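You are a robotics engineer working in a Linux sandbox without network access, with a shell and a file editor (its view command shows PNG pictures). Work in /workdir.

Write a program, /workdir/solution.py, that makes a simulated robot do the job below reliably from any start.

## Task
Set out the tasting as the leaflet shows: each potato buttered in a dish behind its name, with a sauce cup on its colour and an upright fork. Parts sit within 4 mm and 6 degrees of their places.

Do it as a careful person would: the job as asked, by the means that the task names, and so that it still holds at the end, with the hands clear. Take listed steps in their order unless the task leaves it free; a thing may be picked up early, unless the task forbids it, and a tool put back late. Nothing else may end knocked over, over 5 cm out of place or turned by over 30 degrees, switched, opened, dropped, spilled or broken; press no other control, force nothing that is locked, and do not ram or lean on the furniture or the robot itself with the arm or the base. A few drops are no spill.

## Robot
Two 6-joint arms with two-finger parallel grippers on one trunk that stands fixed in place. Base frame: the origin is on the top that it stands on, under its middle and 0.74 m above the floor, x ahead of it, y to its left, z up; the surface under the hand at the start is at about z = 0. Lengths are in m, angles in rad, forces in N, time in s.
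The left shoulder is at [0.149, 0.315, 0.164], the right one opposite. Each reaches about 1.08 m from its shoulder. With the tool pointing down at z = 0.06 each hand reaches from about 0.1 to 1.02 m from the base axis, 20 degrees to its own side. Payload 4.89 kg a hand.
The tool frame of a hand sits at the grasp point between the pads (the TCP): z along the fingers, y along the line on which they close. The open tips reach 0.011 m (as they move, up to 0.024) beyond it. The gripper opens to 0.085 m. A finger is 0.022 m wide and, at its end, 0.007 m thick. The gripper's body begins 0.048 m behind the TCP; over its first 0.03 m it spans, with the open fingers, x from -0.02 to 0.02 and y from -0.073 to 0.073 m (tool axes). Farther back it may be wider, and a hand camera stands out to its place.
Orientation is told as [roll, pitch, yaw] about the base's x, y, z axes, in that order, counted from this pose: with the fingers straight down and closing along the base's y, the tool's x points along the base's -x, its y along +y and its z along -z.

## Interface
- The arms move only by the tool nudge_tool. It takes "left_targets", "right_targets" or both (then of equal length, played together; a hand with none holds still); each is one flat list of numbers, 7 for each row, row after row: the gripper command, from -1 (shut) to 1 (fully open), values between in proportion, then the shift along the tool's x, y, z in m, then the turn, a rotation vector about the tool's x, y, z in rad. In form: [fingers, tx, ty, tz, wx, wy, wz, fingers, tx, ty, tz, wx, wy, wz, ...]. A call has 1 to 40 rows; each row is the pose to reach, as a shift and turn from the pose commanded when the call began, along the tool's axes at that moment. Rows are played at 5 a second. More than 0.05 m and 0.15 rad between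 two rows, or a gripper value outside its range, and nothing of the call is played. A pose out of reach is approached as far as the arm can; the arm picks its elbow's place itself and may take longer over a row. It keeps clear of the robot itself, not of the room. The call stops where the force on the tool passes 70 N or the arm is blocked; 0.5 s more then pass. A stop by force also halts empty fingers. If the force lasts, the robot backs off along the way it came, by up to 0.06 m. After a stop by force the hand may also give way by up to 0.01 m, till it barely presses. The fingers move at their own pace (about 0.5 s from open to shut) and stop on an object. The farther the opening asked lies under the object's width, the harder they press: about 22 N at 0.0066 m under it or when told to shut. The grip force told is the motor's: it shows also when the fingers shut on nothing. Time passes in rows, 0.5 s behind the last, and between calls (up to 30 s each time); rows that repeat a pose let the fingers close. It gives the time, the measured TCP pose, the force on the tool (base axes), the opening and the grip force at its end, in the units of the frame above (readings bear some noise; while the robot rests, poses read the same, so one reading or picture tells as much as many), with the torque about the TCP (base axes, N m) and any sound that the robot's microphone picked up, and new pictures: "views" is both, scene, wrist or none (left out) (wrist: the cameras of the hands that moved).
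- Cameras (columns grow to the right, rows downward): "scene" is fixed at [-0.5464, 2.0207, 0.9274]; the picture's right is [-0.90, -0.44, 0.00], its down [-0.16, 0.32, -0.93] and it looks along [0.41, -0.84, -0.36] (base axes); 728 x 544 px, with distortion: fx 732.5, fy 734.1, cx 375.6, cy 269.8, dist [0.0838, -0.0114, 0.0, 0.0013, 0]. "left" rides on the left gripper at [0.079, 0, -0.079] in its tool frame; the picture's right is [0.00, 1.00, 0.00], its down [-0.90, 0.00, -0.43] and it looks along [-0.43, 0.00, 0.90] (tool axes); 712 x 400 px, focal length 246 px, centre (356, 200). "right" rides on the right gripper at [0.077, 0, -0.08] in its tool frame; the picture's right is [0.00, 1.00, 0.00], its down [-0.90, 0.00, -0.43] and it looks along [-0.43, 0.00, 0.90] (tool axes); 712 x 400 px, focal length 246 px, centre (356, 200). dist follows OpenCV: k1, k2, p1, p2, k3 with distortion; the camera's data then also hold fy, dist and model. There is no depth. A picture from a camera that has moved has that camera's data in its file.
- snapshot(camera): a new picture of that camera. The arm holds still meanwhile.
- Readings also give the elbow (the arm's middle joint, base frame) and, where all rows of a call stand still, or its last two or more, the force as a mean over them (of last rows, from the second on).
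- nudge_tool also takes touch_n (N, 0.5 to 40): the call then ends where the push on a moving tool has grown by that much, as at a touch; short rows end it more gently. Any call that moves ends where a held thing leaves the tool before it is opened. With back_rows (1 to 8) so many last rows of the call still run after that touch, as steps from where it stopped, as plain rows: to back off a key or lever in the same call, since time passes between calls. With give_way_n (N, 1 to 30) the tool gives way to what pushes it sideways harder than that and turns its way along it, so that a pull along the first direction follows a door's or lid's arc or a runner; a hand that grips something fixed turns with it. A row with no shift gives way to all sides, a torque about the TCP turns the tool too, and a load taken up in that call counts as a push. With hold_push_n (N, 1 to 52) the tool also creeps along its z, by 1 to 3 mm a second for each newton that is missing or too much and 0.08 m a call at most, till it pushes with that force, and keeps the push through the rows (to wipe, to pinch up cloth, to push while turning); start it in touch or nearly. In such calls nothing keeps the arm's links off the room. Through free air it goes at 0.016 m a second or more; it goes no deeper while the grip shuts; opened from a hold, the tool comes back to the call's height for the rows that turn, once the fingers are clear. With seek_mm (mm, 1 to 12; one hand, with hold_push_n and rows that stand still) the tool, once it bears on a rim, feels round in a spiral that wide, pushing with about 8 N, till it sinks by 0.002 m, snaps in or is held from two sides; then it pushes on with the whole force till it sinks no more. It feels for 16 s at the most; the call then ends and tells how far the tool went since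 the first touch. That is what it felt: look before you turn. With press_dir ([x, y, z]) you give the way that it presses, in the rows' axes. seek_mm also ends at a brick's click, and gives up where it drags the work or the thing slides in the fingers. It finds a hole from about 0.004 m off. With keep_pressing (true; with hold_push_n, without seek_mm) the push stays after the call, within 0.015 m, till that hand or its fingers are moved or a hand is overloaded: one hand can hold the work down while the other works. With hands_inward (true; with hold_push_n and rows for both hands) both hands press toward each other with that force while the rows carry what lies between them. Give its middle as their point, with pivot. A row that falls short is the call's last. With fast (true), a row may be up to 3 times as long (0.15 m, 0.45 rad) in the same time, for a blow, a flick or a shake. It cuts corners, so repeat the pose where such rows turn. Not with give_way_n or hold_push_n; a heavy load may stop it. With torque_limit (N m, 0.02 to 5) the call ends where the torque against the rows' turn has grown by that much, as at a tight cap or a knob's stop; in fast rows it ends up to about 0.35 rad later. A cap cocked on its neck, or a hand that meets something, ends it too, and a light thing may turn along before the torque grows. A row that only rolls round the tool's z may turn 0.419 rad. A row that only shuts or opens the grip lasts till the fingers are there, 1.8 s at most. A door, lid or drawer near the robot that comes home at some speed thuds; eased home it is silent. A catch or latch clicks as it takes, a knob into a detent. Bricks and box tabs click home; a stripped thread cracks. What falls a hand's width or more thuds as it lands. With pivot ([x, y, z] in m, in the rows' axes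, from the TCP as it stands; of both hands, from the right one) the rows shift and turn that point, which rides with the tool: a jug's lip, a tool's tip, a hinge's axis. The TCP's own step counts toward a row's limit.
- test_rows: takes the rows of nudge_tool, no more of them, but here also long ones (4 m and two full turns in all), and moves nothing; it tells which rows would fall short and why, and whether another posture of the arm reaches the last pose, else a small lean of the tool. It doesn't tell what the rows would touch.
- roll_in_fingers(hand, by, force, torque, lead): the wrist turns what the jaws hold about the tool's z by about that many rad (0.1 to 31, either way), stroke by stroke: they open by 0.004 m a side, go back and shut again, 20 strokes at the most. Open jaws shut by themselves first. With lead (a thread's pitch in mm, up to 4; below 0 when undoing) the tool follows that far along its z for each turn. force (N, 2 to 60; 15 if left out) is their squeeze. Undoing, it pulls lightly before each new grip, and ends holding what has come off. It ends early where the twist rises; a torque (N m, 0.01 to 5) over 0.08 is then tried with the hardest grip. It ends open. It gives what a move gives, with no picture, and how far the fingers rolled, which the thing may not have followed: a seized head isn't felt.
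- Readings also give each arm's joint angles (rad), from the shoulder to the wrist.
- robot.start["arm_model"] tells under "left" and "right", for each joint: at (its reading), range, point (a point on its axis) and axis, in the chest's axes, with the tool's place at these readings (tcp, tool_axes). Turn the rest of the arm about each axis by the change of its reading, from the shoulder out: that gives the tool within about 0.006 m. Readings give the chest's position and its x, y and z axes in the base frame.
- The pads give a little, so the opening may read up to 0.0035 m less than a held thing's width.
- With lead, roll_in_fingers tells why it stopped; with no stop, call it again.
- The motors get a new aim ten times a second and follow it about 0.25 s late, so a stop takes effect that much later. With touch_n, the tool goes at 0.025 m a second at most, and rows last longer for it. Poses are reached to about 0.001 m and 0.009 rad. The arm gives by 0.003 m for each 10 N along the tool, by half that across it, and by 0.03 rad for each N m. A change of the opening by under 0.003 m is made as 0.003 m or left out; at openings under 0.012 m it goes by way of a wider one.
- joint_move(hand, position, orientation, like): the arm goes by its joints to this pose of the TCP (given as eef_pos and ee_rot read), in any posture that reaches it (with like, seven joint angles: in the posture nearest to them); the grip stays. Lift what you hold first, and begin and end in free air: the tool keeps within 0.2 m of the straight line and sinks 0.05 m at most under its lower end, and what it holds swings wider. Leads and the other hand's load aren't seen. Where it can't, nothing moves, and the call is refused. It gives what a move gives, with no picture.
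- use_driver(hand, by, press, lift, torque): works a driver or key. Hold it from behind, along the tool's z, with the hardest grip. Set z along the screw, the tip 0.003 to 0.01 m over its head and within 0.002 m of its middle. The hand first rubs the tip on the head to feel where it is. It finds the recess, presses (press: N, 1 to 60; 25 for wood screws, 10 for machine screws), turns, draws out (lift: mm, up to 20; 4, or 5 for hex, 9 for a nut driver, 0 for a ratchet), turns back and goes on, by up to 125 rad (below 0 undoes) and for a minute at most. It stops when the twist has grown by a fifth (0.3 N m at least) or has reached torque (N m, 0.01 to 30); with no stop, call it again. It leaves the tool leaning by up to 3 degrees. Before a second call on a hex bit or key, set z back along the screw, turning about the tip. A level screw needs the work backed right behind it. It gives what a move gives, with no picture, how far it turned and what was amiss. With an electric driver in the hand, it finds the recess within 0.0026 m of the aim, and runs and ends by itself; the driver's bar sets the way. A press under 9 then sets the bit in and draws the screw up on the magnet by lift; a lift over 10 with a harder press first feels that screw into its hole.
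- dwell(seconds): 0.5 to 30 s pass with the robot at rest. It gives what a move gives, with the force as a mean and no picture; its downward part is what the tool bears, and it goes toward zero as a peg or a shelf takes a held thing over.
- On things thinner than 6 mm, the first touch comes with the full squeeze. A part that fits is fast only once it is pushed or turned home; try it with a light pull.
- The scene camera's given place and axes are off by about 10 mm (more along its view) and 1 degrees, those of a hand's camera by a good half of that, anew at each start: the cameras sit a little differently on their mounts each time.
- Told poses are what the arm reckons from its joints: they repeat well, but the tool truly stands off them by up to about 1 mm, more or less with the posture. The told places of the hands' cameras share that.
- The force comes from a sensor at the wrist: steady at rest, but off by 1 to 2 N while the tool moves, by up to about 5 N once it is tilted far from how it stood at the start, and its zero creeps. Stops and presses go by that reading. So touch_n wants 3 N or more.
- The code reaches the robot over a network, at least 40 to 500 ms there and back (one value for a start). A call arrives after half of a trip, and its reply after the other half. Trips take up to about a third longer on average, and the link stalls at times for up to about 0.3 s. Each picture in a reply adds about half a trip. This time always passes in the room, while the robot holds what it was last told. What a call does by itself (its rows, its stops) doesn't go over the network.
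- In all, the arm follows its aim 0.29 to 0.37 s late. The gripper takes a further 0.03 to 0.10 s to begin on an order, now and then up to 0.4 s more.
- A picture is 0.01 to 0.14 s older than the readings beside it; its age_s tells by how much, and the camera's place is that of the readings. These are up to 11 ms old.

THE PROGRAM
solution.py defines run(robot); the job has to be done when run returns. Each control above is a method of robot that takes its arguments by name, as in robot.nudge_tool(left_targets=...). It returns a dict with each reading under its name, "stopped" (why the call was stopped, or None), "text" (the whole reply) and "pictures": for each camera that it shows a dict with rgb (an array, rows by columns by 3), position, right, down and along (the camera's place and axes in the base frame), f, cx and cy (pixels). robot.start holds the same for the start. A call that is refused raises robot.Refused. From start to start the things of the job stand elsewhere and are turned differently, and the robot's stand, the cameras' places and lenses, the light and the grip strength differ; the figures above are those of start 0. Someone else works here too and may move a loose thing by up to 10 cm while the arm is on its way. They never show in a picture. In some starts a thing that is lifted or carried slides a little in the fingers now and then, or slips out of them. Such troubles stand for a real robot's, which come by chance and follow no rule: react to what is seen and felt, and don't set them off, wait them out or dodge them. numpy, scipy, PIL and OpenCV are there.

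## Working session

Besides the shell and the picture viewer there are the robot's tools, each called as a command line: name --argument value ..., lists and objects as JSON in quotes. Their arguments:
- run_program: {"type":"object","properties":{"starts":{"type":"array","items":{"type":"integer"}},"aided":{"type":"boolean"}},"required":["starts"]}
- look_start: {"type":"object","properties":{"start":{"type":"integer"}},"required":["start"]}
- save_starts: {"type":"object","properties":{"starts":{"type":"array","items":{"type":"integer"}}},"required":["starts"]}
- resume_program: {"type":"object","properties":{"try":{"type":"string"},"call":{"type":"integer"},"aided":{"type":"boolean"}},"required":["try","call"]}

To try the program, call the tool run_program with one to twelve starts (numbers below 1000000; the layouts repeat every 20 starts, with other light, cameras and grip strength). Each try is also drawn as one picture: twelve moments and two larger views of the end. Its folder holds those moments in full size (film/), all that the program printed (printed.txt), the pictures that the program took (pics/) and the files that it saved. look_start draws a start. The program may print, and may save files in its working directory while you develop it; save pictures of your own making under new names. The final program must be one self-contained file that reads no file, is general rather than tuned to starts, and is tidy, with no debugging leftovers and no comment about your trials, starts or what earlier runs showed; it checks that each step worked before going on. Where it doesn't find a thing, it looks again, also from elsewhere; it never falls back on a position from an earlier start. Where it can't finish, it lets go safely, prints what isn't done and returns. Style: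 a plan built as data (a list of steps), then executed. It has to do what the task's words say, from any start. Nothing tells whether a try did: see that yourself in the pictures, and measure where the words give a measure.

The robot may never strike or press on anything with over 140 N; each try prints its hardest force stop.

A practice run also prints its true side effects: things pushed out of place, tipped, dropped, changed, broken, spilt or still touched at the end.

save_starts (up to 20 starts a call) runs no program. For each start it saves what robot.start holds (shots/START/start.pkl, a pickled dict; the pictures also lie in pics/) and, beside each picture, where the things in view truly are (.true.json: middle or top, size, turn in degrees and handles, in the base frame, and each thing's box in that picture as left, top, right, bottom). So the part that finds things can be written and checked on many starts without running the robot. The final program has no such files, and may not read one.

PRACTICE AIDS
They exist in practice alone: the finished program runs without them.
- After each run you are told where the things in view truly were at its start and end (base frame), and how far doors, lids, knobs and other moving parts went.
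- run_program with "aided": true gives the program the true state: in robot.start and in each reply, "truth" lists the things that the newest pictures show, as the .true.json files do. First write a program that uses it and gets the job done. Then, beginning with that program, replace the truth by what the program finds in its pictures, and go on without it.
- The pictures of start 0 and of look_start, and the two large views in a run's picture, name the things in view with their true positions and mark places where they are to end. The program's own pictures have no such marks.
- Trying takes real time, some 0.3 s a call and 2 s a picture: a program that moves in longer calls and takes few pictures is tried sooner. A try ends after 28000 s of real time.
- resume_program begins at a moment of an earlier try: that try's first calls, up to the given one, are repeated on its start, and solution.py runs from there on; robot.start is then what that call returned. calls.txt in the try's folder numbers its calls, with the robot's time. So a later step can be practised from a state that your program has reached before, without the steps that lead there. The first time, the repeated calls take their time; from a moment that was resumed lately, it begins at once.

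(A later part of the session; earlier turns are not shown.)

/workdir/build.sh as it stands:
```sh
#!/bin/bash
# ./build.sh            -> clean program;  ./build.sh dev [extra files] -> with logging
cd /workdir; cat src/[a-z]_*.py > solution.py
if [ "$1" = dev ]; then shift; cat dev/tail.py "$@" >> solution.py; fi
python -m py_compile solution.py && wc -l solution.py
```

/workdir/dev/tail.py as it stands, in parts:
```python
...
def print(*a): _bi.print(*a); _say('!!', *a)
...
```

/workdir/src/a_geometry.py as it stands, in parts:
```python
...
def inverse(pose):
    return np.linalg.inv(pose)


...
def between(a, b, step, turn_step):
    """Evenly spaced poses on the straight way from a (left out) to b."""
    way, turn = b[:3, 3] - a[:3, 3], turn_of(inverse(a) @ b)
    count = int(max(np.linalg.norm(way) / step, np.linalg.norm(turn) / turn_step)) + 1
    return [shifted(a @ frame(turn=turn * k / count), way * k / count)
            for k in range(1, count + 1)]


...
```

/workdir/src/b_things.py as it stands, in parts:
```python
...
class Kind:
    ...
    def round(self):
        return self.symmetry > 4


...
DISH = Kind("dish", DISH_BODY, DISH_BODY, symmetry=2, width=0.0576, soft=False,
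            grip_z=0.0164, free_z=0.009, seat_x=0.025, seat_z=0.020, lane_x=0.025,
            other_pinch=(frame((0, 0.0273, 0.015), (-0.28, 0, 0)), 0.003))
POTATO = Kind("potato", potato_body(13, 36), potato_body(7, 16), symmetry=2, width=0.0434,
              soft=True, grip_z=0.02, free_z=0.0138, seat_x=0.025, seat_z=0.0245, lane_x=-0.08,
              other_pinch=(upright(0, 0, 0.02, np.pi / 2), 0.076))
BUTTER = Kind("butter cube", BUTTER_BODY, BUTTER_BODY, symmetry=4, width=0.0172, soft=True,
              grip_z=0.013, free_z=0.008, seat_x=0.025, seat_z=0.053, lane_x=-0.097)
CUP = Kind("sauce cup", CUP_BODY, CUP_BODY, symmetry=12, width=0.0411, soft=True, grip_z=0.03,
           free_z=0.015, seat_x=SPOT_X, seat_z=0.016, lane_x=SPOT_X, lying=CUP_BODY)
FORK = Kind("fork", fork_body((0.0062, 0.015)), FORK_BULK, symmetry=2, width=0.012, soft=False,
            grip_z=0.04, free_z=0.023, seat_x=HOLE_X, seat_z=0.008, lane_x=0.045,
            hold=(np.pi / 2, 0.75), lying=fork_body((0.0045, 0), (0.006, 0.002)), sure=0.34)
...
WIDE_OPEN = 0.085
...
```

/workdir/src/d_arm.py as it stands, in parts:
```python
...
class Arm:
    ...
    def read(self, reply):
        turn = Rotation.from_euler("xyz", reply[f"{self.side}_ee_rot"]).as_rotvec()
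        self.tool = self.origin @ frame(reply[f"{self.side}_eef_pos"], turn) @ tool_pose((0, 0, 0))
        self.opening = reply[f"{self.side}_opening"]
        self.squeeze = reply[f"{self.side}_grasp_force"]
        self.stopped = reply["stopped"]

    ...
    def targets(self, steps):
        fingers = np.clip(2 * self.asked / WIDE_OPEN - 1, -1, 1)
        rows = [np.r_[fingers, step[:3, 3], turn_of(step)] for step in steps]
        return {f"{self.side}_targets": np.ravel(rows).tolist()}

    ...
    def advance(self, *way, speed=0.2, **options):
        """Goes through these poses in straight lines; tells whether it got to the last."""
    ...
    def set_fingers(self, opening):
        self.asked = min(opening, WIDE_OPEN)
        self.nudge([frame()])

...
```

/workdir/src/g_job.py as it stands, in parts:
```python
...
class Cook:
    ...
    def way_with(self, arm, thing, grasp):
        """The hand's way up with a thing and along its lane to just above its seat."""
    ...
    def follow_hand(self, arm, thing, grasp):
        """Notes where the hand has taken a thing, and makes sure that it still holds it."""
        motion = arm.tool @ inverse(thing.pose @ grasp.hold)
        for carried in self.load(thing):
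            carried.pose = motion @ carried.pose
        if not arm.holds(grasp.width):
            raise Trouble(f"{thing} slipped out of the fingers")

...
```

View /tmp/m.png

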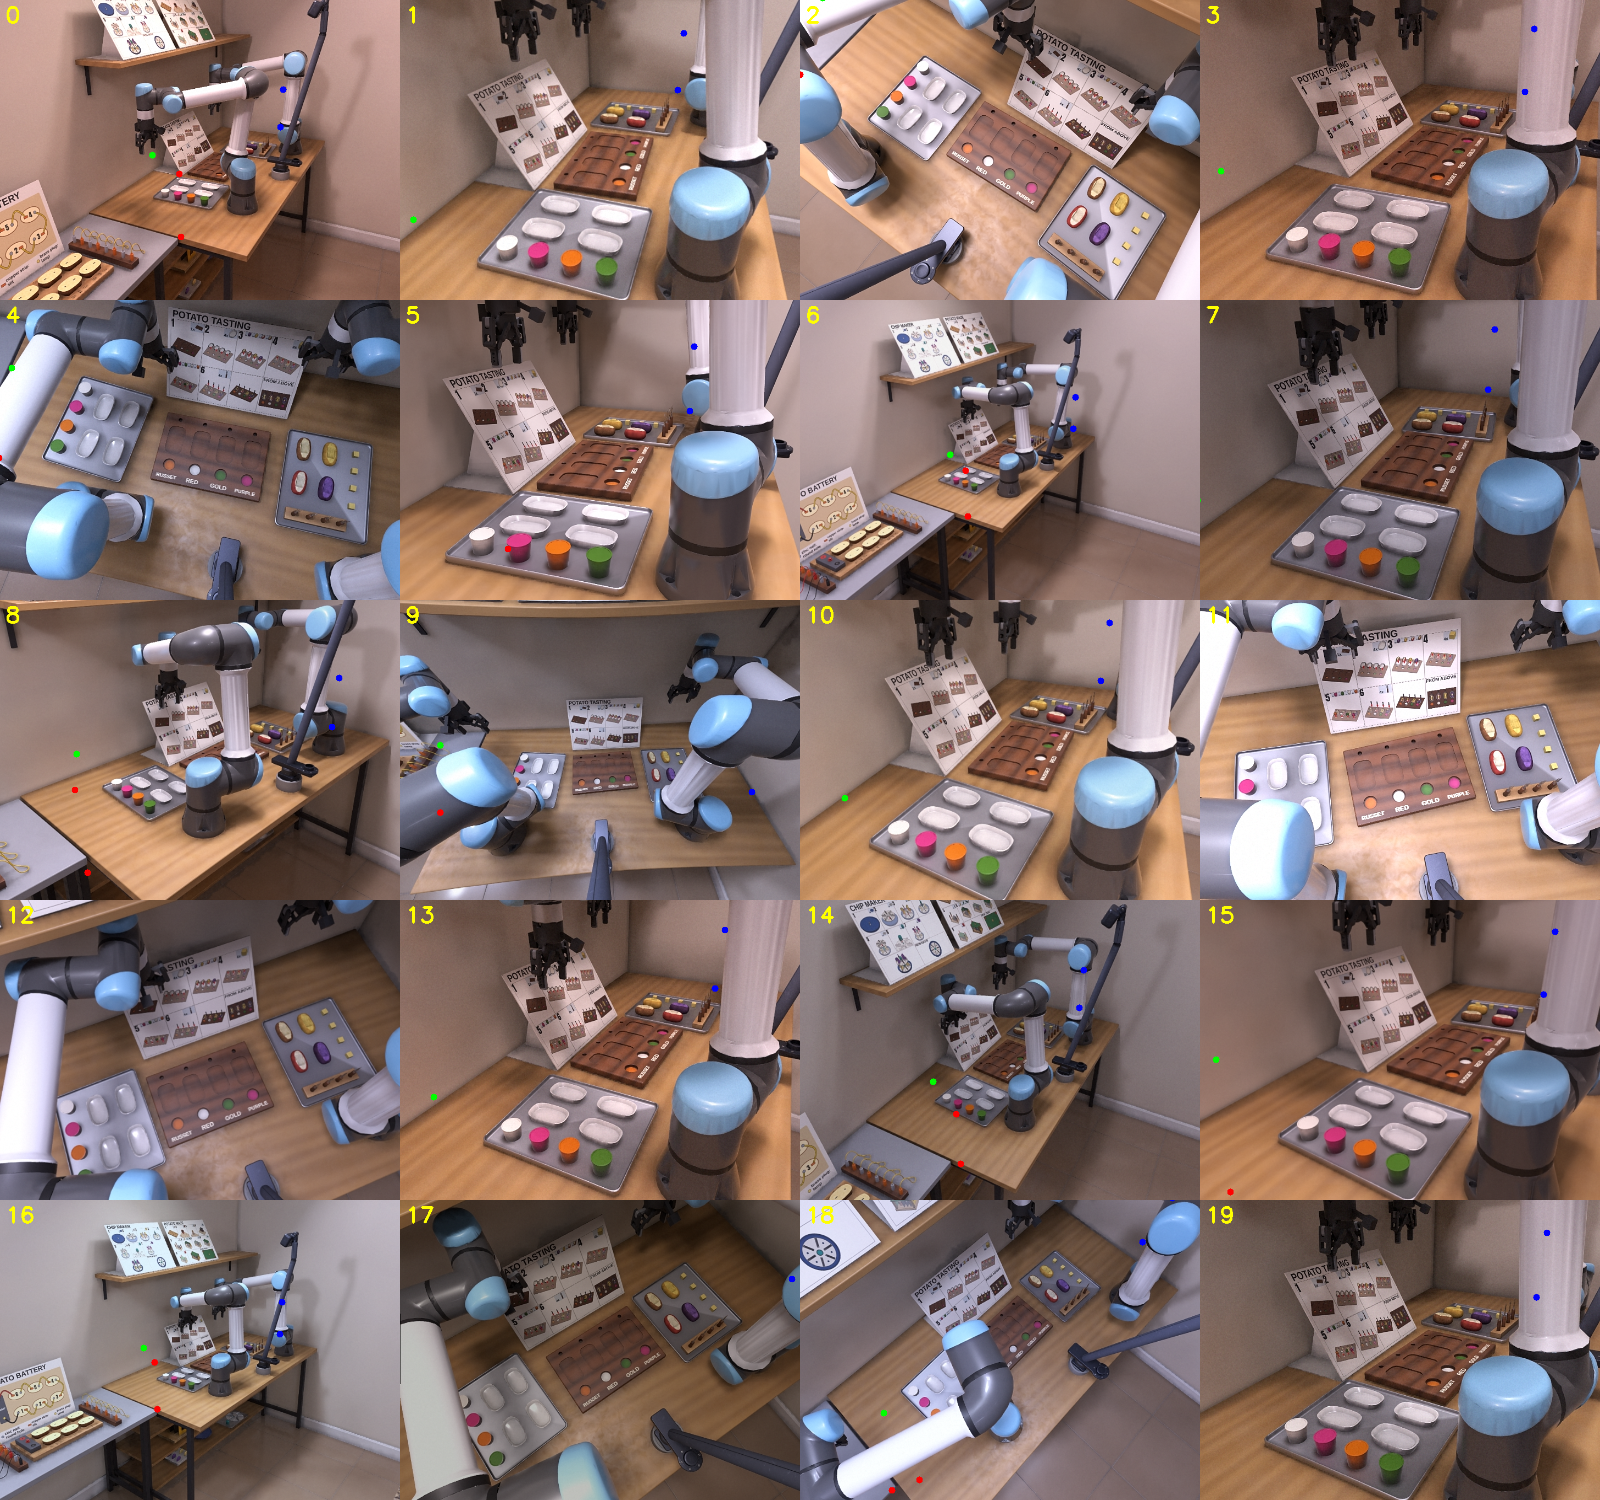

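```bash
cd /workdir && cat > dev/x3.py <<'E'

# dev hook: lets go of things in mid-carry, to practise finding them again
_rng = {}; _seen = set(); _carry = Cook.carry
_P = {DISH: .3, POTATO: .3, BUTTER: .3, CUP: .3, FORK: .4}
def _dropping(self, arm, thing, grasp):
    rng = _rng.setdefault(0, np.random.default_rng(int(abs(self.world.board[0, 3]) * 1e7)))
    first = thing not in _seen; _seen.add(thing)
    if not first or rng.random() > _P[thing.kind]:
        return _carry(self, arm, thing, grasp)
    lift, *way = self.way_with(arm, thing, grasp)
    arm.advance(lift, speed=0.03)
    poses = [p for a, b in zip((arm.tool, *way), way) if np.abs(a - b).max() > 2e-3 for p in between(a, b, 0.024, 0.13)]
    k = int(rng.integers(0, len(poses) + 2)); poses += poses[-1:] * 5
    rows = np.array(arm.targets(inverse(arm.tool) @ poses[:k + 3])[arm.side + '_targets']).reshape(-1, 7)
    rows[k:, 0] = 2 * (grasp.width + 0.004) / WIDE_OPEN - 1
    print(f'DROP {thing} at row {k}/{len(poses) - 5}', (poses[k][:3, 3] * 1000).round())
    arm.read(arm.robot.nudge_tool(**{arm.side + '_targets': rows.ravel().tolist()}))
    arm.set_fingers(arm.asked)
    self.follow_hand(arm, thing, grasp)
    return False
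Cook.carry = _dropping
E
./build.sh dev dev/x3.py
```

```text
1604 solution.py
```

run_program --starts '[0,1,2,3]' --aided true

```text
start 0: the program ran to its end; ended at 2672 s after 1211 calls; force stops 0; side effects: none; picture: runs/022_start0/film.png
truly, at the start (base frame, m): tasting board middle [0.363, 0.03, 0.012], turned -91.0 degrees; oval dish middle [0.285, 0.308, 0.013], turned -85.0 degrees; baked russet potato middle [0.405, -0.251, 0.021], turned 7.0 degrees; butter cube middle [0.265, -0.422, 0.013], turned -84.0 degrees; orange sauce cup middle [0.307, 0.479, 0.021], turned -87.0 degrees; tasting fork middle [0.193, -0.257, 0.055], turned -87.0 degrees; oval dish middle [0.28, 0.398, 0.013], turned -90.0 degrees; baked red potato middle [0.293, -0.257, 0.021], turned 0.0 degrees; white sauce cup middle [0.451, 0.488, 0.021], turned -87.0 degrees; tasting fork middle [0.195, -0.301, 0.055], turned -87.0 degrees; oval dish middle [0.421, 0.316, 0.013], turned -88.0 degrees; baked gold potato middle [0.41, -0.333, 0.021], turned 5.0 degrees; butter cube middle [0.377, -0.416, 0.013], turned -86.0 degrees; green sauce cup middle [0.235, 0.475, 0.021], turned -87.0 degrees; tasting fork middle [0.198, -0.345, 0.055], turned -87.0 degrees; oval dish middle [0.416, 0.405, 0.013], turned -85.0 degrees
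truly, at the end (base frame, m): tasting board middle [0.363, 0.03, 0.012], turned -91.0 degrees; oval dish middle [0.386, -0.096, 0.029], turned -91.0 degrees; baked russet potato middle [0.388, 0.157, 0.042], turned 0.0 degrees; butter cube middle [0.246, -0.171, 0.009], turned 8.0 degrees; orange sauce cup middle [0.305, 0.157, 0.033], turned -87.0 degrees; tasting fork middle [0.46, -0.097, 0.055], turned -90.0 degrees; oval dish middle [0.389, 0.072, 0.029], turned -91.0 degrees; baked red potato middle [0.389, 0.072, 0.042], turned 1.0 degrees; butter cube middle [0.389, -0.012, 0.062], turned -90.0 degrees; white sauce cup middle [0.304, 0.073, 0.033], turned -87.0 degrees; tasting fork middle [0.459, -0.013, 0.055], turned -92.0 degrees; oval dish middle [0.389, -0.012, 0.029], turned -91.0 degrees; baked gold potato middle [0.389, -0.012, 0.042], turned -4.0 degrees; butter cube middle [0.39, 0.156, 0.062], turned -90.0 degrees; green sauce cup middle [0.303, -0.011, 0.033], turned -88.0 degrees; tasting fork middle [0.461, 0.155, 0.055], turned -89.0 degrees

DROP the red potato at row 20/21 [391.  72.  88.]
setting out the potato at RED: the red potato slipped out of the fingers
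setting out the potato at GOLD: the gold potato slipped out of the fingers
DROP the purple potato at row 19/18 [390. -96.  88.]
setting out the potato at PURPLE: the purple potato slipped out of the fingers
DROP the yellow butter cube at row 9/32 [ 320. -236.   82.]
setting out the butter cube at RED: the yellow butter cube slipped out of the fingers
DROP the yellow butter cube at row 13/23 [ 272. -116.   83.]
setting out the butter cube at PURPLE: the yellow butter cube slipped out of the fingers
setting out the butter cube at PURPLE: the hand met something on its way down to the yellow butter cube
setting out the butter cube at PURPLE: the potato at PURPLE is missing
DROP the pink sauce cup at row 30/29 [304. -95.  81.]
setting out the sauce cup at PURPLE: the pink sauce cup slipped out of the fingers
setting out the fork at RUSSET: the brown fork is not seen in its place
setting out the fork at RUSSET: the brown fork did not go into its place and was put down
putting right the dish at PURPLE: the white dish is not where it was
putting right the dish at PURPLE: the white dish is not where it was
putting right the dish at PURPLE: the white dish is not where it was
putting right the dish at PURPLE: not found: the white dish
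putting right the dish at RED: there is no way to take the white dish
putting right the dish at RED: there is no way to take the white dish
putting right the dish at RED: there is no way to take the white dish
putting right the dish at RED: there is no way to take the white dish
putting right the dish at RED: there is no way to take the white dish
putting right the dish at RED: there is no way to take the white dish
putting right the potato at RED: the dish at RED is missing
putting right the potato at PURPLE: the dish at PURPLE is missing
putting right the butter cube at PURPLE: the potato at PURPLE is missing
putting right the fork at RED: the brown fork slipped out of the fingers
putting right the fork at RED: there is no way to take the brown fork
putting right the fork at RED: there is no way to take the brown fork
putting right the fork at RED: there is no way to take the brown fork
putting right the fork at RED: there is no way to take the brown fork
putting right the fork at RED: there is no way to take the brown fork
Not done: the dish at PURPLE; the dish at RED; the butter cube at PURPLE; the fork at RED

start 1: the program ran to its end; ended at 1773 s after 980 calls; force stops 0; side effects: none; picture: runs/022_start1/film.png
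truly, at the start (base frame, m): tasting board middle [0.348, 0.024, 0.012], turned -87.0 degrees; oval dish middle [0.263, 0.282, 0.013], turned -88.0 degrees; baked russet potato middle [0.442, -0.282, 0.021], turned 2.0 degrees; butter cube middle [0.288, -0.44, 0.013], turned -89.0 degrees; orange sauce cup middle [0.295, 0.452, 0.021], turned -90.0 degrees; tasting fork middle [0.23, -0.269, 0.055], turned -92.0 degrees; oval dish middle [0.263, 0.372, 0.013], turned -93.0 degrees; baked red potato middle [0.33, -0.278, 0.021], turned -5.0 degrees; butter cube middle [0.344, -0.442, 0.013], turned -96.0 degrees; white sauce cup middle [0.439, 0.452, 0.021], turned -90.0 degrees; tasting fork middle [0.229, -0.313, 0.055], turned -92.0 degrees; oval dish middle [0.399, 0.282, 0.013], turned -91.0 degrees; baked gold potato middle [0.44, -0.363, 0.021], turned 0.0 degrees; butter cube middle [0.4, -0.443, 0.013], turned -91.0 degrees; green sauce cup middle [0.223, 0.452, 0.021], turned -90.0 degrees; tasting fork middle [0.228, -0.357, 0.055], turned -92.0 degrees
truly, at the end (base frame, m): tasting board middle [0.348, 0.024, 0.012], turned -87.0 degrees; oval dish middle [0.375, -0.015, 0.029], turned -87.0 degrees; baked russet potato middle [0.366, 0.155, 0.046], turned 5.0 degrees; butter cube middle [0.372, 0.067, 0.062], turned -89.0 degrees; orange sauce cup middle [0.283, 0.148, 0.033], turned -87.0 degrees; tasting fork middle [0.451, -0.096, 0.055], turned -87.0 degrees; oval dish middle [0.368, 0.152, 0.029], turned -87.0 degrees; baked red potato middle [0.371, 0.068, 0.042], turned 4.0 degrees; butter cube middle [0.365, 0.151, 0.076], turned -87.0 degrees; white sauce cup middle [0.286, 0.064, 0.033], turned -86.0 degrees; tasting fork middle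 [0.447, -0.013, 0.055], turned -89.0 degrees; oval dish middle [0.378, -0.099, 0.029], turned -88.0 degrees; baked gold potato middle [0.376, -0.016, 0.042], turned 3.0 degrees; butter cube middle [0.376, -0.017, 0.062], turned -87.0 degrees; green sauce cup middle [0.289, -0.02, 0.033], turned -89.0 degrees; tasting fork middle [0.442, 0.071, 0.055], turned -93.0 degrees
DROP the white dish at row 5/16 [375. 260.  78.]
setting out the dish at RED: the white dish slipped out of the fingers
DROP the russet potato at row 5/30 [ 353. -220.   86.]
setting out the potato at RUSSET: the russet potato slipped out of the fingers
setting out the potato at RUSSET: the russet potato slipped out of the fingers
setting out the potato at RUSSET: the russet potato is not where it was
DROP the purple potato at row 11/19 [ 278. -127.   85.]
setting out the potato at PURPLE: the purple potato slipped out of the fingers
DROP the yellow butter cube at row 0/27 [ 459. -446.   82.]
setting out the butter cube at PURPLE: the yellow butter cube slipped out of the fingers
DROP the brown fork at row 22/30 [392.  53. 136.]
setting out the fork at RED: the brown fork slipped out of the fingers
DROP the brown fork at row 12/38 [ 389. -174.   96.]
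setting out the fork at RUSSET: the brown fork slipped out of the fingers
setting out the fork at RUSSET: there is no way to take the brown fork
setting out the fork at RUSSET: there is no way to take the brown fork
setting out the fork at RUSSET: there is no way to take the brown fork
setting out the fork at RUSSET: there is no way to take the brown fork
setting out the fork at RUSSET: there is no way to take the brown fork
putting right the potato at RUSSET: the fingers got no hold of the russet potato
putting right the potato at RUSSET: the fingers got no hold of the russet potato
putting right the potato at RUSSET: the fingers got no hold of the russet potato
putting right the potato at RUSSET: the russet potato is not between the fingers
putting right the potato at RUSSET: the fingers got no hold of the russet potato
putting right the potato at RUSSET: the fingers got no hold of the russet potato
putting right the butter cube at RUSSET: the potato at RUSSET is missing
putting right the fork at RUSSET: there is no way to take the brown fork
putting right the fork at RUSSET: there is no way to take the brown fork
putting right the fork at RUSSET: there is no way to take the brown fork
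putting right the fork at RUSSET: there is no way to take the brown fork
putting right the fork at RUSSET: there is no way to take the brown fork
putting right the fork at RUSSET: there is no way to take the brown fork
Not done: the potato at RUSSET; the butter cube at RUSSET; the fork at RUSSET

start 2: the program ran to its end; ended at 2491 s after 932 calls; force stops 0; side effects: none; picture: runs/022_start2/film.png
truly, at the start (base frame, m): tasting board middle [0.351, 0.015, 0.012], turned -88.0 degrees; oval dish middle [0.263, 0.282, 0.013], turned -88.0 degrees; baked russet potato middle [0.413, -0.283, 0.021], turned 2.0 degrees; butter cube middle [0.257, -0.44, 0.013], turned -89.0 degrees; orange sauce cup middle [0.295, 0.452, 0.021], turned -90.0 degrees; tasting fork middle [0.202, -0.268, 0.055], turned -92.0 degrees; oval dish middle [0.263, 0.372, 0.013], turned -93.0 degrees; baked red potato middle [0.301, -0.278, 0.021], turned -5.0 degrees; butter cube middle [0.313, -0.442, 0.013], turned -96.0 degrees; white sauce cup middle [0.439, 0.452, 0.021], turned -90.0 degrees; tasting fork middle [0.2, -0.312, 0.055], turned -92.0 degrees; oval dish middle [0.399, 0.282, 0.013], turned -91.0 degrees; baked gold potato middle [0.41, -0.365, 0.021], turned 0.0 degrees; butter cube middle [0.369, -0.444, 0.013], turned -91.0 degrees; green sauce cup middle [0.223, 0.452, 0.021], turned -90.0 degrees; tasting fork middle [0.198, -0.356, 0.055], turned -92.0 degrees
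truly, at the end (base frame, m): tasting board middle [0.351, 0.015, 0.012], turned -88.0 degrees; oval dish middle [0.377, -0.026, 0.029], turned -88.0 degrees; baked russet potato middle [0.371, 0.142, 0.042], turned 3.0 degrees; butter cube middle [0.378, -0.027, 0.062], turned -88.0 degrees; orange sauce cup middle [0.287, 0.139, 0.033], turned -85.0 degrees; tasting fork middle [0.453, -0.107, 0.055], turned -93.0 degrees; oval dish middle [0.371, 0.142, 0.029], turned -88.0 degrees; baked red potato middle [0.376, 0.058, 0.042], turned 5.0 degrees; butter cube middle [0.371, 0.142, 0.062], turned -88.0 degrees; white sauce cup middle [0.29, 0.054, 0.033], turned -90.0 degrees; tasting fork middle [0.438, 0.027, 0.03], turned 168.0 degrees; oval dish middle [0.382, -0.11, 0.029], turned -88.0 degrees; baked gold potato middle [0.378, -0.026, 0.042], turned 1.0 degrees; butter cube middle [0.374, 0.058, 0.062], turned -88.0 degrees; green sauce cup middle [0.292, -0.029, 0.033], turned -88.0 degrees; tasting fork middle [0.427, 0.112, 0.03], turned 166.0 degrees
the fork at GOLD: there is no way to take the brown fork
setting out the fork at GOLD: there is no way to take the brown fork
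setting out the fork at GOLD: there is no way to take the brown fork
setting out the fork at GOLD: there is no way to take the brown fork
setting out the fork at RED: the brown fork is not seen in its place
setting out the fork at RED: there is no way to take the brown fork
setting out the fork at RED: there is no way to take the brown fork
setting out the fork at RED: there is no way to take the brown fork
setting out the fork at RED: there is no way to take the brown fork
setting out the fork at RED: there is no way to take the brown fork
DROP the brown fork at row 36/49 [389.   9. 136.]
setting out the fork at RUSSET: the brown fork slipped out of the fingers
setting out the fork at RUSSET: there is no way to take the brown fork
setting out the fork at RUSSET: there is no way to take the brown fork
setting out the fork at RUSSET: there is no way to take the brown fork
setting out the fork at RUSSET: there is no way to take the brown fork
setting out the fork at RUSSET: there is no way to take the brown fork
putting right the fork at GOLD: there is no way to take the brown fork
putting right the fork at GOLD: there is no way to take the brown fork
putting right the fork at GOLD: there is no way to take the brown fork
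putting right the fork at GOLD: there is no way to take the brown fork
putting right the fork at GOLD: there is no way to take the brown fork
putting right the fork at GOLD: there is no way to take the brown fork
putting right the fork at RED: there is no way to take the brown fork
putting right the fork at RED: there is no way to take the brown fork
putting right the fork at RED: there is no way to take the brown fork
putting right the fork at RED: there is no way to take the brown fork
putting right the fork at RED: there is no way to take the brown fork
putting right the fork at RED: there is no way to take the brown fork
putting right the fork at RUSSET: there is no way to take the brown fork
putting right the fork at RUSSET: there is no way to take the brown fork
putting right the fork at RUSSET: there is no way to take the brown fork
putting right the fork at RUSSET: there is no way to take the brown fork
putting right the fork at RUSSET: there is no way to take the brown fork
putting right the fork at RUSSET: there is no way to take the brown fork
Not done: the fork at GOLD; the fork at RED; the fork at RUSSET

start 3: the program ran to its end; ended at 1288 s after 585 calls; force stops 0; side effects: none; picture: runs/022_start3/film.png
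truly, at the start (base frame, m): tasting board middle [0.331, 0.03, 0.012], turned -91.0 degrees; oval dish middle [0.285, 0.315, 0.013], turned -81.0 degrees; baked russet potato middle [0.422, -0.264, 0.021], turned 2.0 degrees; butter cube middle [0.266, -0.42, 0.013], turned -89.0 degrees; orange sauce cup middle [0.295, 0.487, 0.021], turned -83.0 degrees; tasting fork middle [0.21, -0.249, 0.055], turned -92.0 degrees; oval dish middle [0.274, 0.404, 0.013], turned -86.0 degrees; baked red potato middle [0.31, -0.259, 0.021], turned -5.0 degrees; butter cube middle [0.322, -0.423, 0.013], turned -96.0 degrees; white sauce cup middle [0.438, 0.506, 0.021], turned -83.0 degrees; tasting fork middle [0.209, -0.293, 0.055], turned -92.0 degrees; oval dish middle [0.42, 0.332, 0.013], turned -84.0 degrees; baked gold potato middle [0.419, -0.346, 0.021], turned 0.0 degrees; butter cube middle [0.378, -0.425, 0.013], turned -91.0 degrees; green sauce cup middle [0.224, 0.478, 0.021], turned -83.0 degrees; tasting fork middle [0.207, -0.337, 0.055], turned -92.0 degrees
truly, at the end (base frame, m): tasting board middle [0.331, 0.03, 0.012], turned -91.0 degrees; oval dish middle [0.355, -0.096, 0.029], turned -91.0 degrees; baked russet potato middle [0.358, 0.155, 0.042], turned 0.0 degrees; orange sauce cup middle [0.273, 0.157, 0.033], turned -85.0 degrees; tasting fork middle [0.426, -0.098, 0.055], turned -90.0 degrees; oval dish middle [0.357, 0.072, 0.029], turned -92.0 degrees; baked red potato middle [0.357, 0.072, 0.042], turned -2.0 degrees; butter cube middle [0.358, 0.155, 0.062], turned -91.0 degrees; white sauce cup middle [0.272, 0.073, 0.033], turned -83.0 degrees; tasting fork middle [0.428, -0.014, 0.055], turned -91.0 degrees; oval dish middle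 [0.355, -0.012, 0.029], turned -91.0 degrees; baked gold potato middle [0.355, -0.013, 0.042], turned -3.0 degrees; butter cube middle [0.356, -0.012, 0.062], turned -91.0 degrees; green sauce cup middle [0.27, -0.011, 0.033], turned -85.0 degrees; tasting fork middle [0.429, 0.07, 0.055], turned -95.0 degrees; oval dish middle [0.358, 0.155, 0.029], turned -91.0 degrees
DROP the white dish at row 5/18 [326. 301.  79.]
setting out the dish at RED: the white dish slipped out of the fingers
DROP the purple potato at row 17/18 [357. -97.  88.]
setting out the potato at PURPLE: the purple potato slipped out of the fingers
DROP the brown fork at row 20/34 [376.   5. 136.]
setting out the fork at RUSSET: the brown fork slipped out of the fingers
setting out the fork at RUSSET: there is no way to take the brown fork
setting out the fork at RUSSET: there is no way to take the brown fork
setting out the fork at RUSSET: there is no way to take the brown fork
setting out the fork at RUSSET: there is no way to take the brown fork
setting out the fork at RUSSET: there is no way to take the brown fork
putting right the fork at RUSSET: there is no way to take the brown fork
putting right the fork at RUSSET: there is no way to take the brown fork
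putting right the fork at RUSSET: there is no way to take the brown fork
putting right the fork at RUSSET: there is no way to take the brown fork
putting right the fork at RUSSET: there is no way to take the brown fork
putting right the fork at RUSSET: there is no way to take the brown fork
Not done: the fork at RUSSET
```

```bash
cd /workdir; awk '/== setting out the potato at GOLD/,/== setting out the potato at PURPLE/' runs/022_start0/out.txt | grep -v "track.* ok" | cut -c1-200 | head -40; echo; awk '/== setting out the butter cube at PURPLE/,/== setting out the sauce cup at PURPLE/' runs/022_start0/out.txt | grep -v "track.* ok" | cut -c1-200
```

```text
== setting out the potato at GOLD
  grasp right cost 0.03 tilt 0.15 side -0 spin 0 w 0.0434 open 0.0594 0.2s
   #254 t408.1 r n14 [ 413.1 -331.   101.2] [-0.002, 0.15, 0.106] ask 59.4 op 59.3/0.1 F[0.3, 0.1, 0.1] 
  view 59
   #256 t413.3 r n20 [ 412.3 -332.    40.6] [0.0, 0.152, 0.089] ask 59.4 op 59.3/0.2 F[0.6, 0.2, -0.1] 
  view 60
   #258 t414.9 r n2 [ 412.1 -332.1   41.8] [0.0, 0.152, 0.098] ask 59.4 op 59.3/0.0 F[-0.1, 0.4, -0.2] 
   #259 t416.5 r n1 [ 412.  -332.1   41.8] [0.002, 0.143, 0.098] ask 44.5 op 44.5/0.1 F[0.1, 0.0, -0.1] 
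   #260 t417.5 r n1 [ 412.  -332.1   41.8] [0.002, 0.143, 0.098] ask 42.4 op 44.5/0.0 F[0.0, 0.1, -0.1] 
   #261 t419.2 r n1 [ 412.  -332.1   41.9] [0.004, 0.143, 0.098] ask 41.9 op 42.6/2.3 F[0.1, -0.3, 0.0] 
   #262 t421.9 r n9 [ 412.1 -331.8   85.3] [0.0, 0.152, 0.106] ask 41.9 op 42.6/2.4 F[0.3, 0.0, -1.3] 
   #263 t423.6 r n26 [ 358.9 -258.6   85.1] [-0.002, 0.15, 0.054] ask 41.9 op 41.0/0.1 F[0.3, -0.5, -0.2] stopped in row 5 (right hand): the held thing left the tool; the commanded pose is now the mea
   #264 t424.8 r n1 [ 358.8 -258.5   85. ] [0.0, 0.152, 0.054] ask 49.4 op 49.0/0.0 F[0.4, -0.5, -0.5] 
   #265 t426.6 r n5 [ 358.5 -258.3  145.2] [0.0, 0.152, 0.054] ask 49.4 op 49.0/0.0 F[0.1, -0.4, -0.6] 
!! setting out the potato at GOLD: the gold potato slipped out of the fingers
   #267 t428.6 r n5 [ 391.9 -329.1  185.3] [-0.004, 0.202, 0.0] ask 85.0 op 85.1/0.1 F[0.1, 0.6, -0.8] 
  view 61
   #270 t431.0 r n6 [ 438.9 -258.7  167.4] [-0.003, 0.513, 0.002] ask 85.0 op 85.1/0.0 F[0.1, -0.2, -0.7] 
  view 62
   #273 t433.4 r n6 [ 393.1 -188.9  185.3] [0.009, 0.209, -0.002] ask 85.0 op 85.1/0.2 F[0.4, 0.0, -0.5] 
  view 63
  cand the gold potato 3.6s 0.94@39,-30 0.51@40,-30 0.41@40,-30
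  found the gold potato [ 388.5 -301.1    2.8] yaw -3.4 lean 0.0 | err [ 0.5 -0.1 -0.7] -0.4 tilt 0
  grasp right cost 0.02 tilt 0.15 side -0 spin 0 w 0.0434 open 0.0594 0.1s
   #278 t441.3 r n8 [ 391.6 -301.5  100.7] [-0.003, 0.148, -0.056] ask 59.4 op 59.3/0.0 F[0.2, -0.3, -0.7] 
  view 64
   #280 t446.5 r n20 [ 390.6 -300.8   40.2] [-0.003, 0.148, -0.056] ask 59.4 op 59.3/0.2 F[0.1, -0.1, -0.6] 
  view 65
   #282 t448.1 r n2 [ 390.1 -300.1   40. ] [0.005, 0.154, -0.028] ask 59.4 op 59.3/0.0 F[0.1, 0.1, -0.4] 
   #283 t449.3 r n1 [ 390.1 -300.2   40.1] [0.005, 0.154, -0.028] ask 44.5 op 44.5/0.0 F[-0.2, -0.5, -0.4] 
   #284 t451.0 r n1 [ 390.1 -300.2   40.1] [0.005, 0.154, -0.028] ask 42.4 op 42.6/1.5 F[0.2, -0.3, -0.4] 
   #285 t452.2 r n1 [ 390.1 -300.2   40.1] [0.005, 0.154, -0.028] ask 47.7 op 48.3/0.0 F[-0.2, 0.0, -0.4] 
   #286 t453.9 r n1 [ 390.1 -300.2   40.1] [0.005, 0.154, -0.028] ask 44.2 op 44.5/0.1 F[0.0, -0.1, -0.6] 
   #287 t454.9 r n1 [ 390.1 -300.2   40.1] [0.005, 0.154, -0.028] ask 42.4 op 44.5/0.0 F[-0.2, -0.3, -0.6] 
   #288 t456.6 r n1 [ 390.1 -300.3   40.1] [0.003, 0.154, -0.028] ask 41.9 op 42.6/1.7 F[-0.4, -0.2, -0.1] 
   #289 t457.8 r n1 [ 390.1 -300.2   40.1] [0.003, 0.154, -0.028] ask 47.4 op 47.1/0.1 F[-0.1, -0.1, -0.7] 
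   #290 t459.5 r n1 [ 390.1 -300.2   40. ] [0.003, 0.154, -0.028] ask 43.9 op 44.5/0.0 F[0.1, 0.0, -0.8] 
   #291 t460.5 r n1 [ 390.1 -300.2   40. ] [0.003, 0.154, -0.028] ask 42.4 op 44.5/0.1 F[-0.2, -0.4, -0.8] 
   #292 t462.2 r n1 [ 390.1 -300.3   40.1] [0.003, 0.154, -0.028] ask 41.9 op 42.6/2.1 F[-0.4, -0.4, -0.3] 
   #293 t464.9 r n9 [ 389.7 -300.3   85.3] [-0.004, 0.15, -0.028] ask 41.9 op 42.6/1.7 F[0.1, -0.6, -1.7] 

== setting out the butter cube at PURPLE
  grasp right cost 0.22 tilt 0.30 side -0 spin 0 w 0.0172 open 0.0332 0.2s
   #416 t668.5 r n15 [ 270.2 -420.1   98.9] [0.0, 0.302, 0.106] ask 33.2 op 33.1/0.0 F[0.2, -0.1, -0.9] 
  view 90
   #418 t673.8 r n20 [ 273.3 -421.7   38.3] [0.004, 0.297, 0.124] ask 33.2 op 33.1/0.0 F[0.5, 0.0, -1.2] 
  view 91
   #420 t675.4 r n2 [ 272.9 -420.6   38.4] [0.0, 0.304, 0.115] ask 33.2 op 33.1/0.1 F[0.5, 0.1, -1.2] 
   #421 t676.6 r n1 [ 272.9 -420.6   38.4] [0.0, 0.304, 0.115] ask 18.3 op 18.2/0.0 F[0.2, -0.3, -0.8] 
   #422 t678.3 r n1 [ 272.9 -420.6   38.4] [0.0, 0.304, 0.115] ask 16.1 op 16.3/2.3 F[0.3, -0.3, -0.8] 
   #423 t681.0 r n9 [ 271.9 -420.8   82.5] [-0.004, 0.3, 0.115] ask 16.1 op 16.3/2.6 F[0.9, -0.2, -1.4] 
!! DROP the yellow butter cube at row 13/23 [ 272. -116.   83.]
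   #424 t685.0 r n16 [272.5 -94.9  98.7] [0.0, 0.295, -0.005] ask 16.1 op 21.3/0.1 F[0.7, 0.4, -1.2] 
   #425 t686.2 r n1 [272.5 -95.   98.8] [0.0, 0.295, -0.005] ask 16.1 op 16.3/0.1 F[0.6, 0.1, -1.4] 
   #426 t687.8 r n1 [272.5 -95.   98.8] [0.0, 0.295, -0.005] ask 23.2 op 23.2/0.1 F[0.5, 0.2, -0.9] 
   #427 t689.6 r n5 [272.  -95.  158.5] [0.002, 0.295, -0.005] ask 23.2 op 23.2/0.0 F[0.5, -0.1, -1.2] 
!! setting out the butter cube at PURPLE: the yellow butter cube slipped out of the fingers
   #429 t691.8 r n6 [ 351.8 -165.6  165.8] [0.0, 0.525, -0.005] ask 85.0 op 85.1/0.0 F[0.5, 0.0, -2.1] 
  view 92
   #432 t694.2 r n6 [391.  -94.6 134.2] [-0.004, 0.827, -0.002] ask 85.0 op 85.1/0.0 F[-1.0, -0.2, -2.7] 
  view 93
   #435 t696.6 r n6 [351.  -24.9 166. ] [-0.002, 0.527, 0.0] ask 85.0 op 85.1/0.0 F[0.0, -0.4, -1.6] 
  view 94
  cand the yellow butter cube 1.5s 0.85@25,-17 0.84@25,-17 0.37@38,-1 0.35@36,-1
  found the yellow butter cube [ 246.7 -170.8   -0.3] yaw 7.4 lean 0.0 | err [ 0.7  0.2 -1.1] -0.6 tilt 90
  grasp right cost 0.24 tilt 0.15 side -0 spin 0 w 0.0172 open 0.0262 0.1s
   #440 t702.4 r n9 [ 249.7 -170.7   92.4] [0.0, 0.148, 0.131] ask 26.2 op 25.8/0.2 F[0.4, -0.1, -0.7] 
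  view 95
   #442 t707.2 r n20 [ 250.3 -169.6   39.9] [-0.002, 0.152, 0.155] ask 26.2 op 25.5/0.2 F[0.7, -2.4, -0.8] stopped in row 19 (right hand): the force on the tool changed by as much as was asked; the co
   #443 t709.0 r n5 [ 250.1 -169.3  100.1] [0.0, 0.15, 0.157] ask 26.2 op 25.8/0.1 F[0.1, 0.2, -1.0] 
!! setting out the butter cube at PURPLE: the hand met something on its way down to the yellow butter cube
!! setting out the butter cube at PURPLE: the potato at PURPLE is missing
== setting out the sauce cup at PURPLE
```

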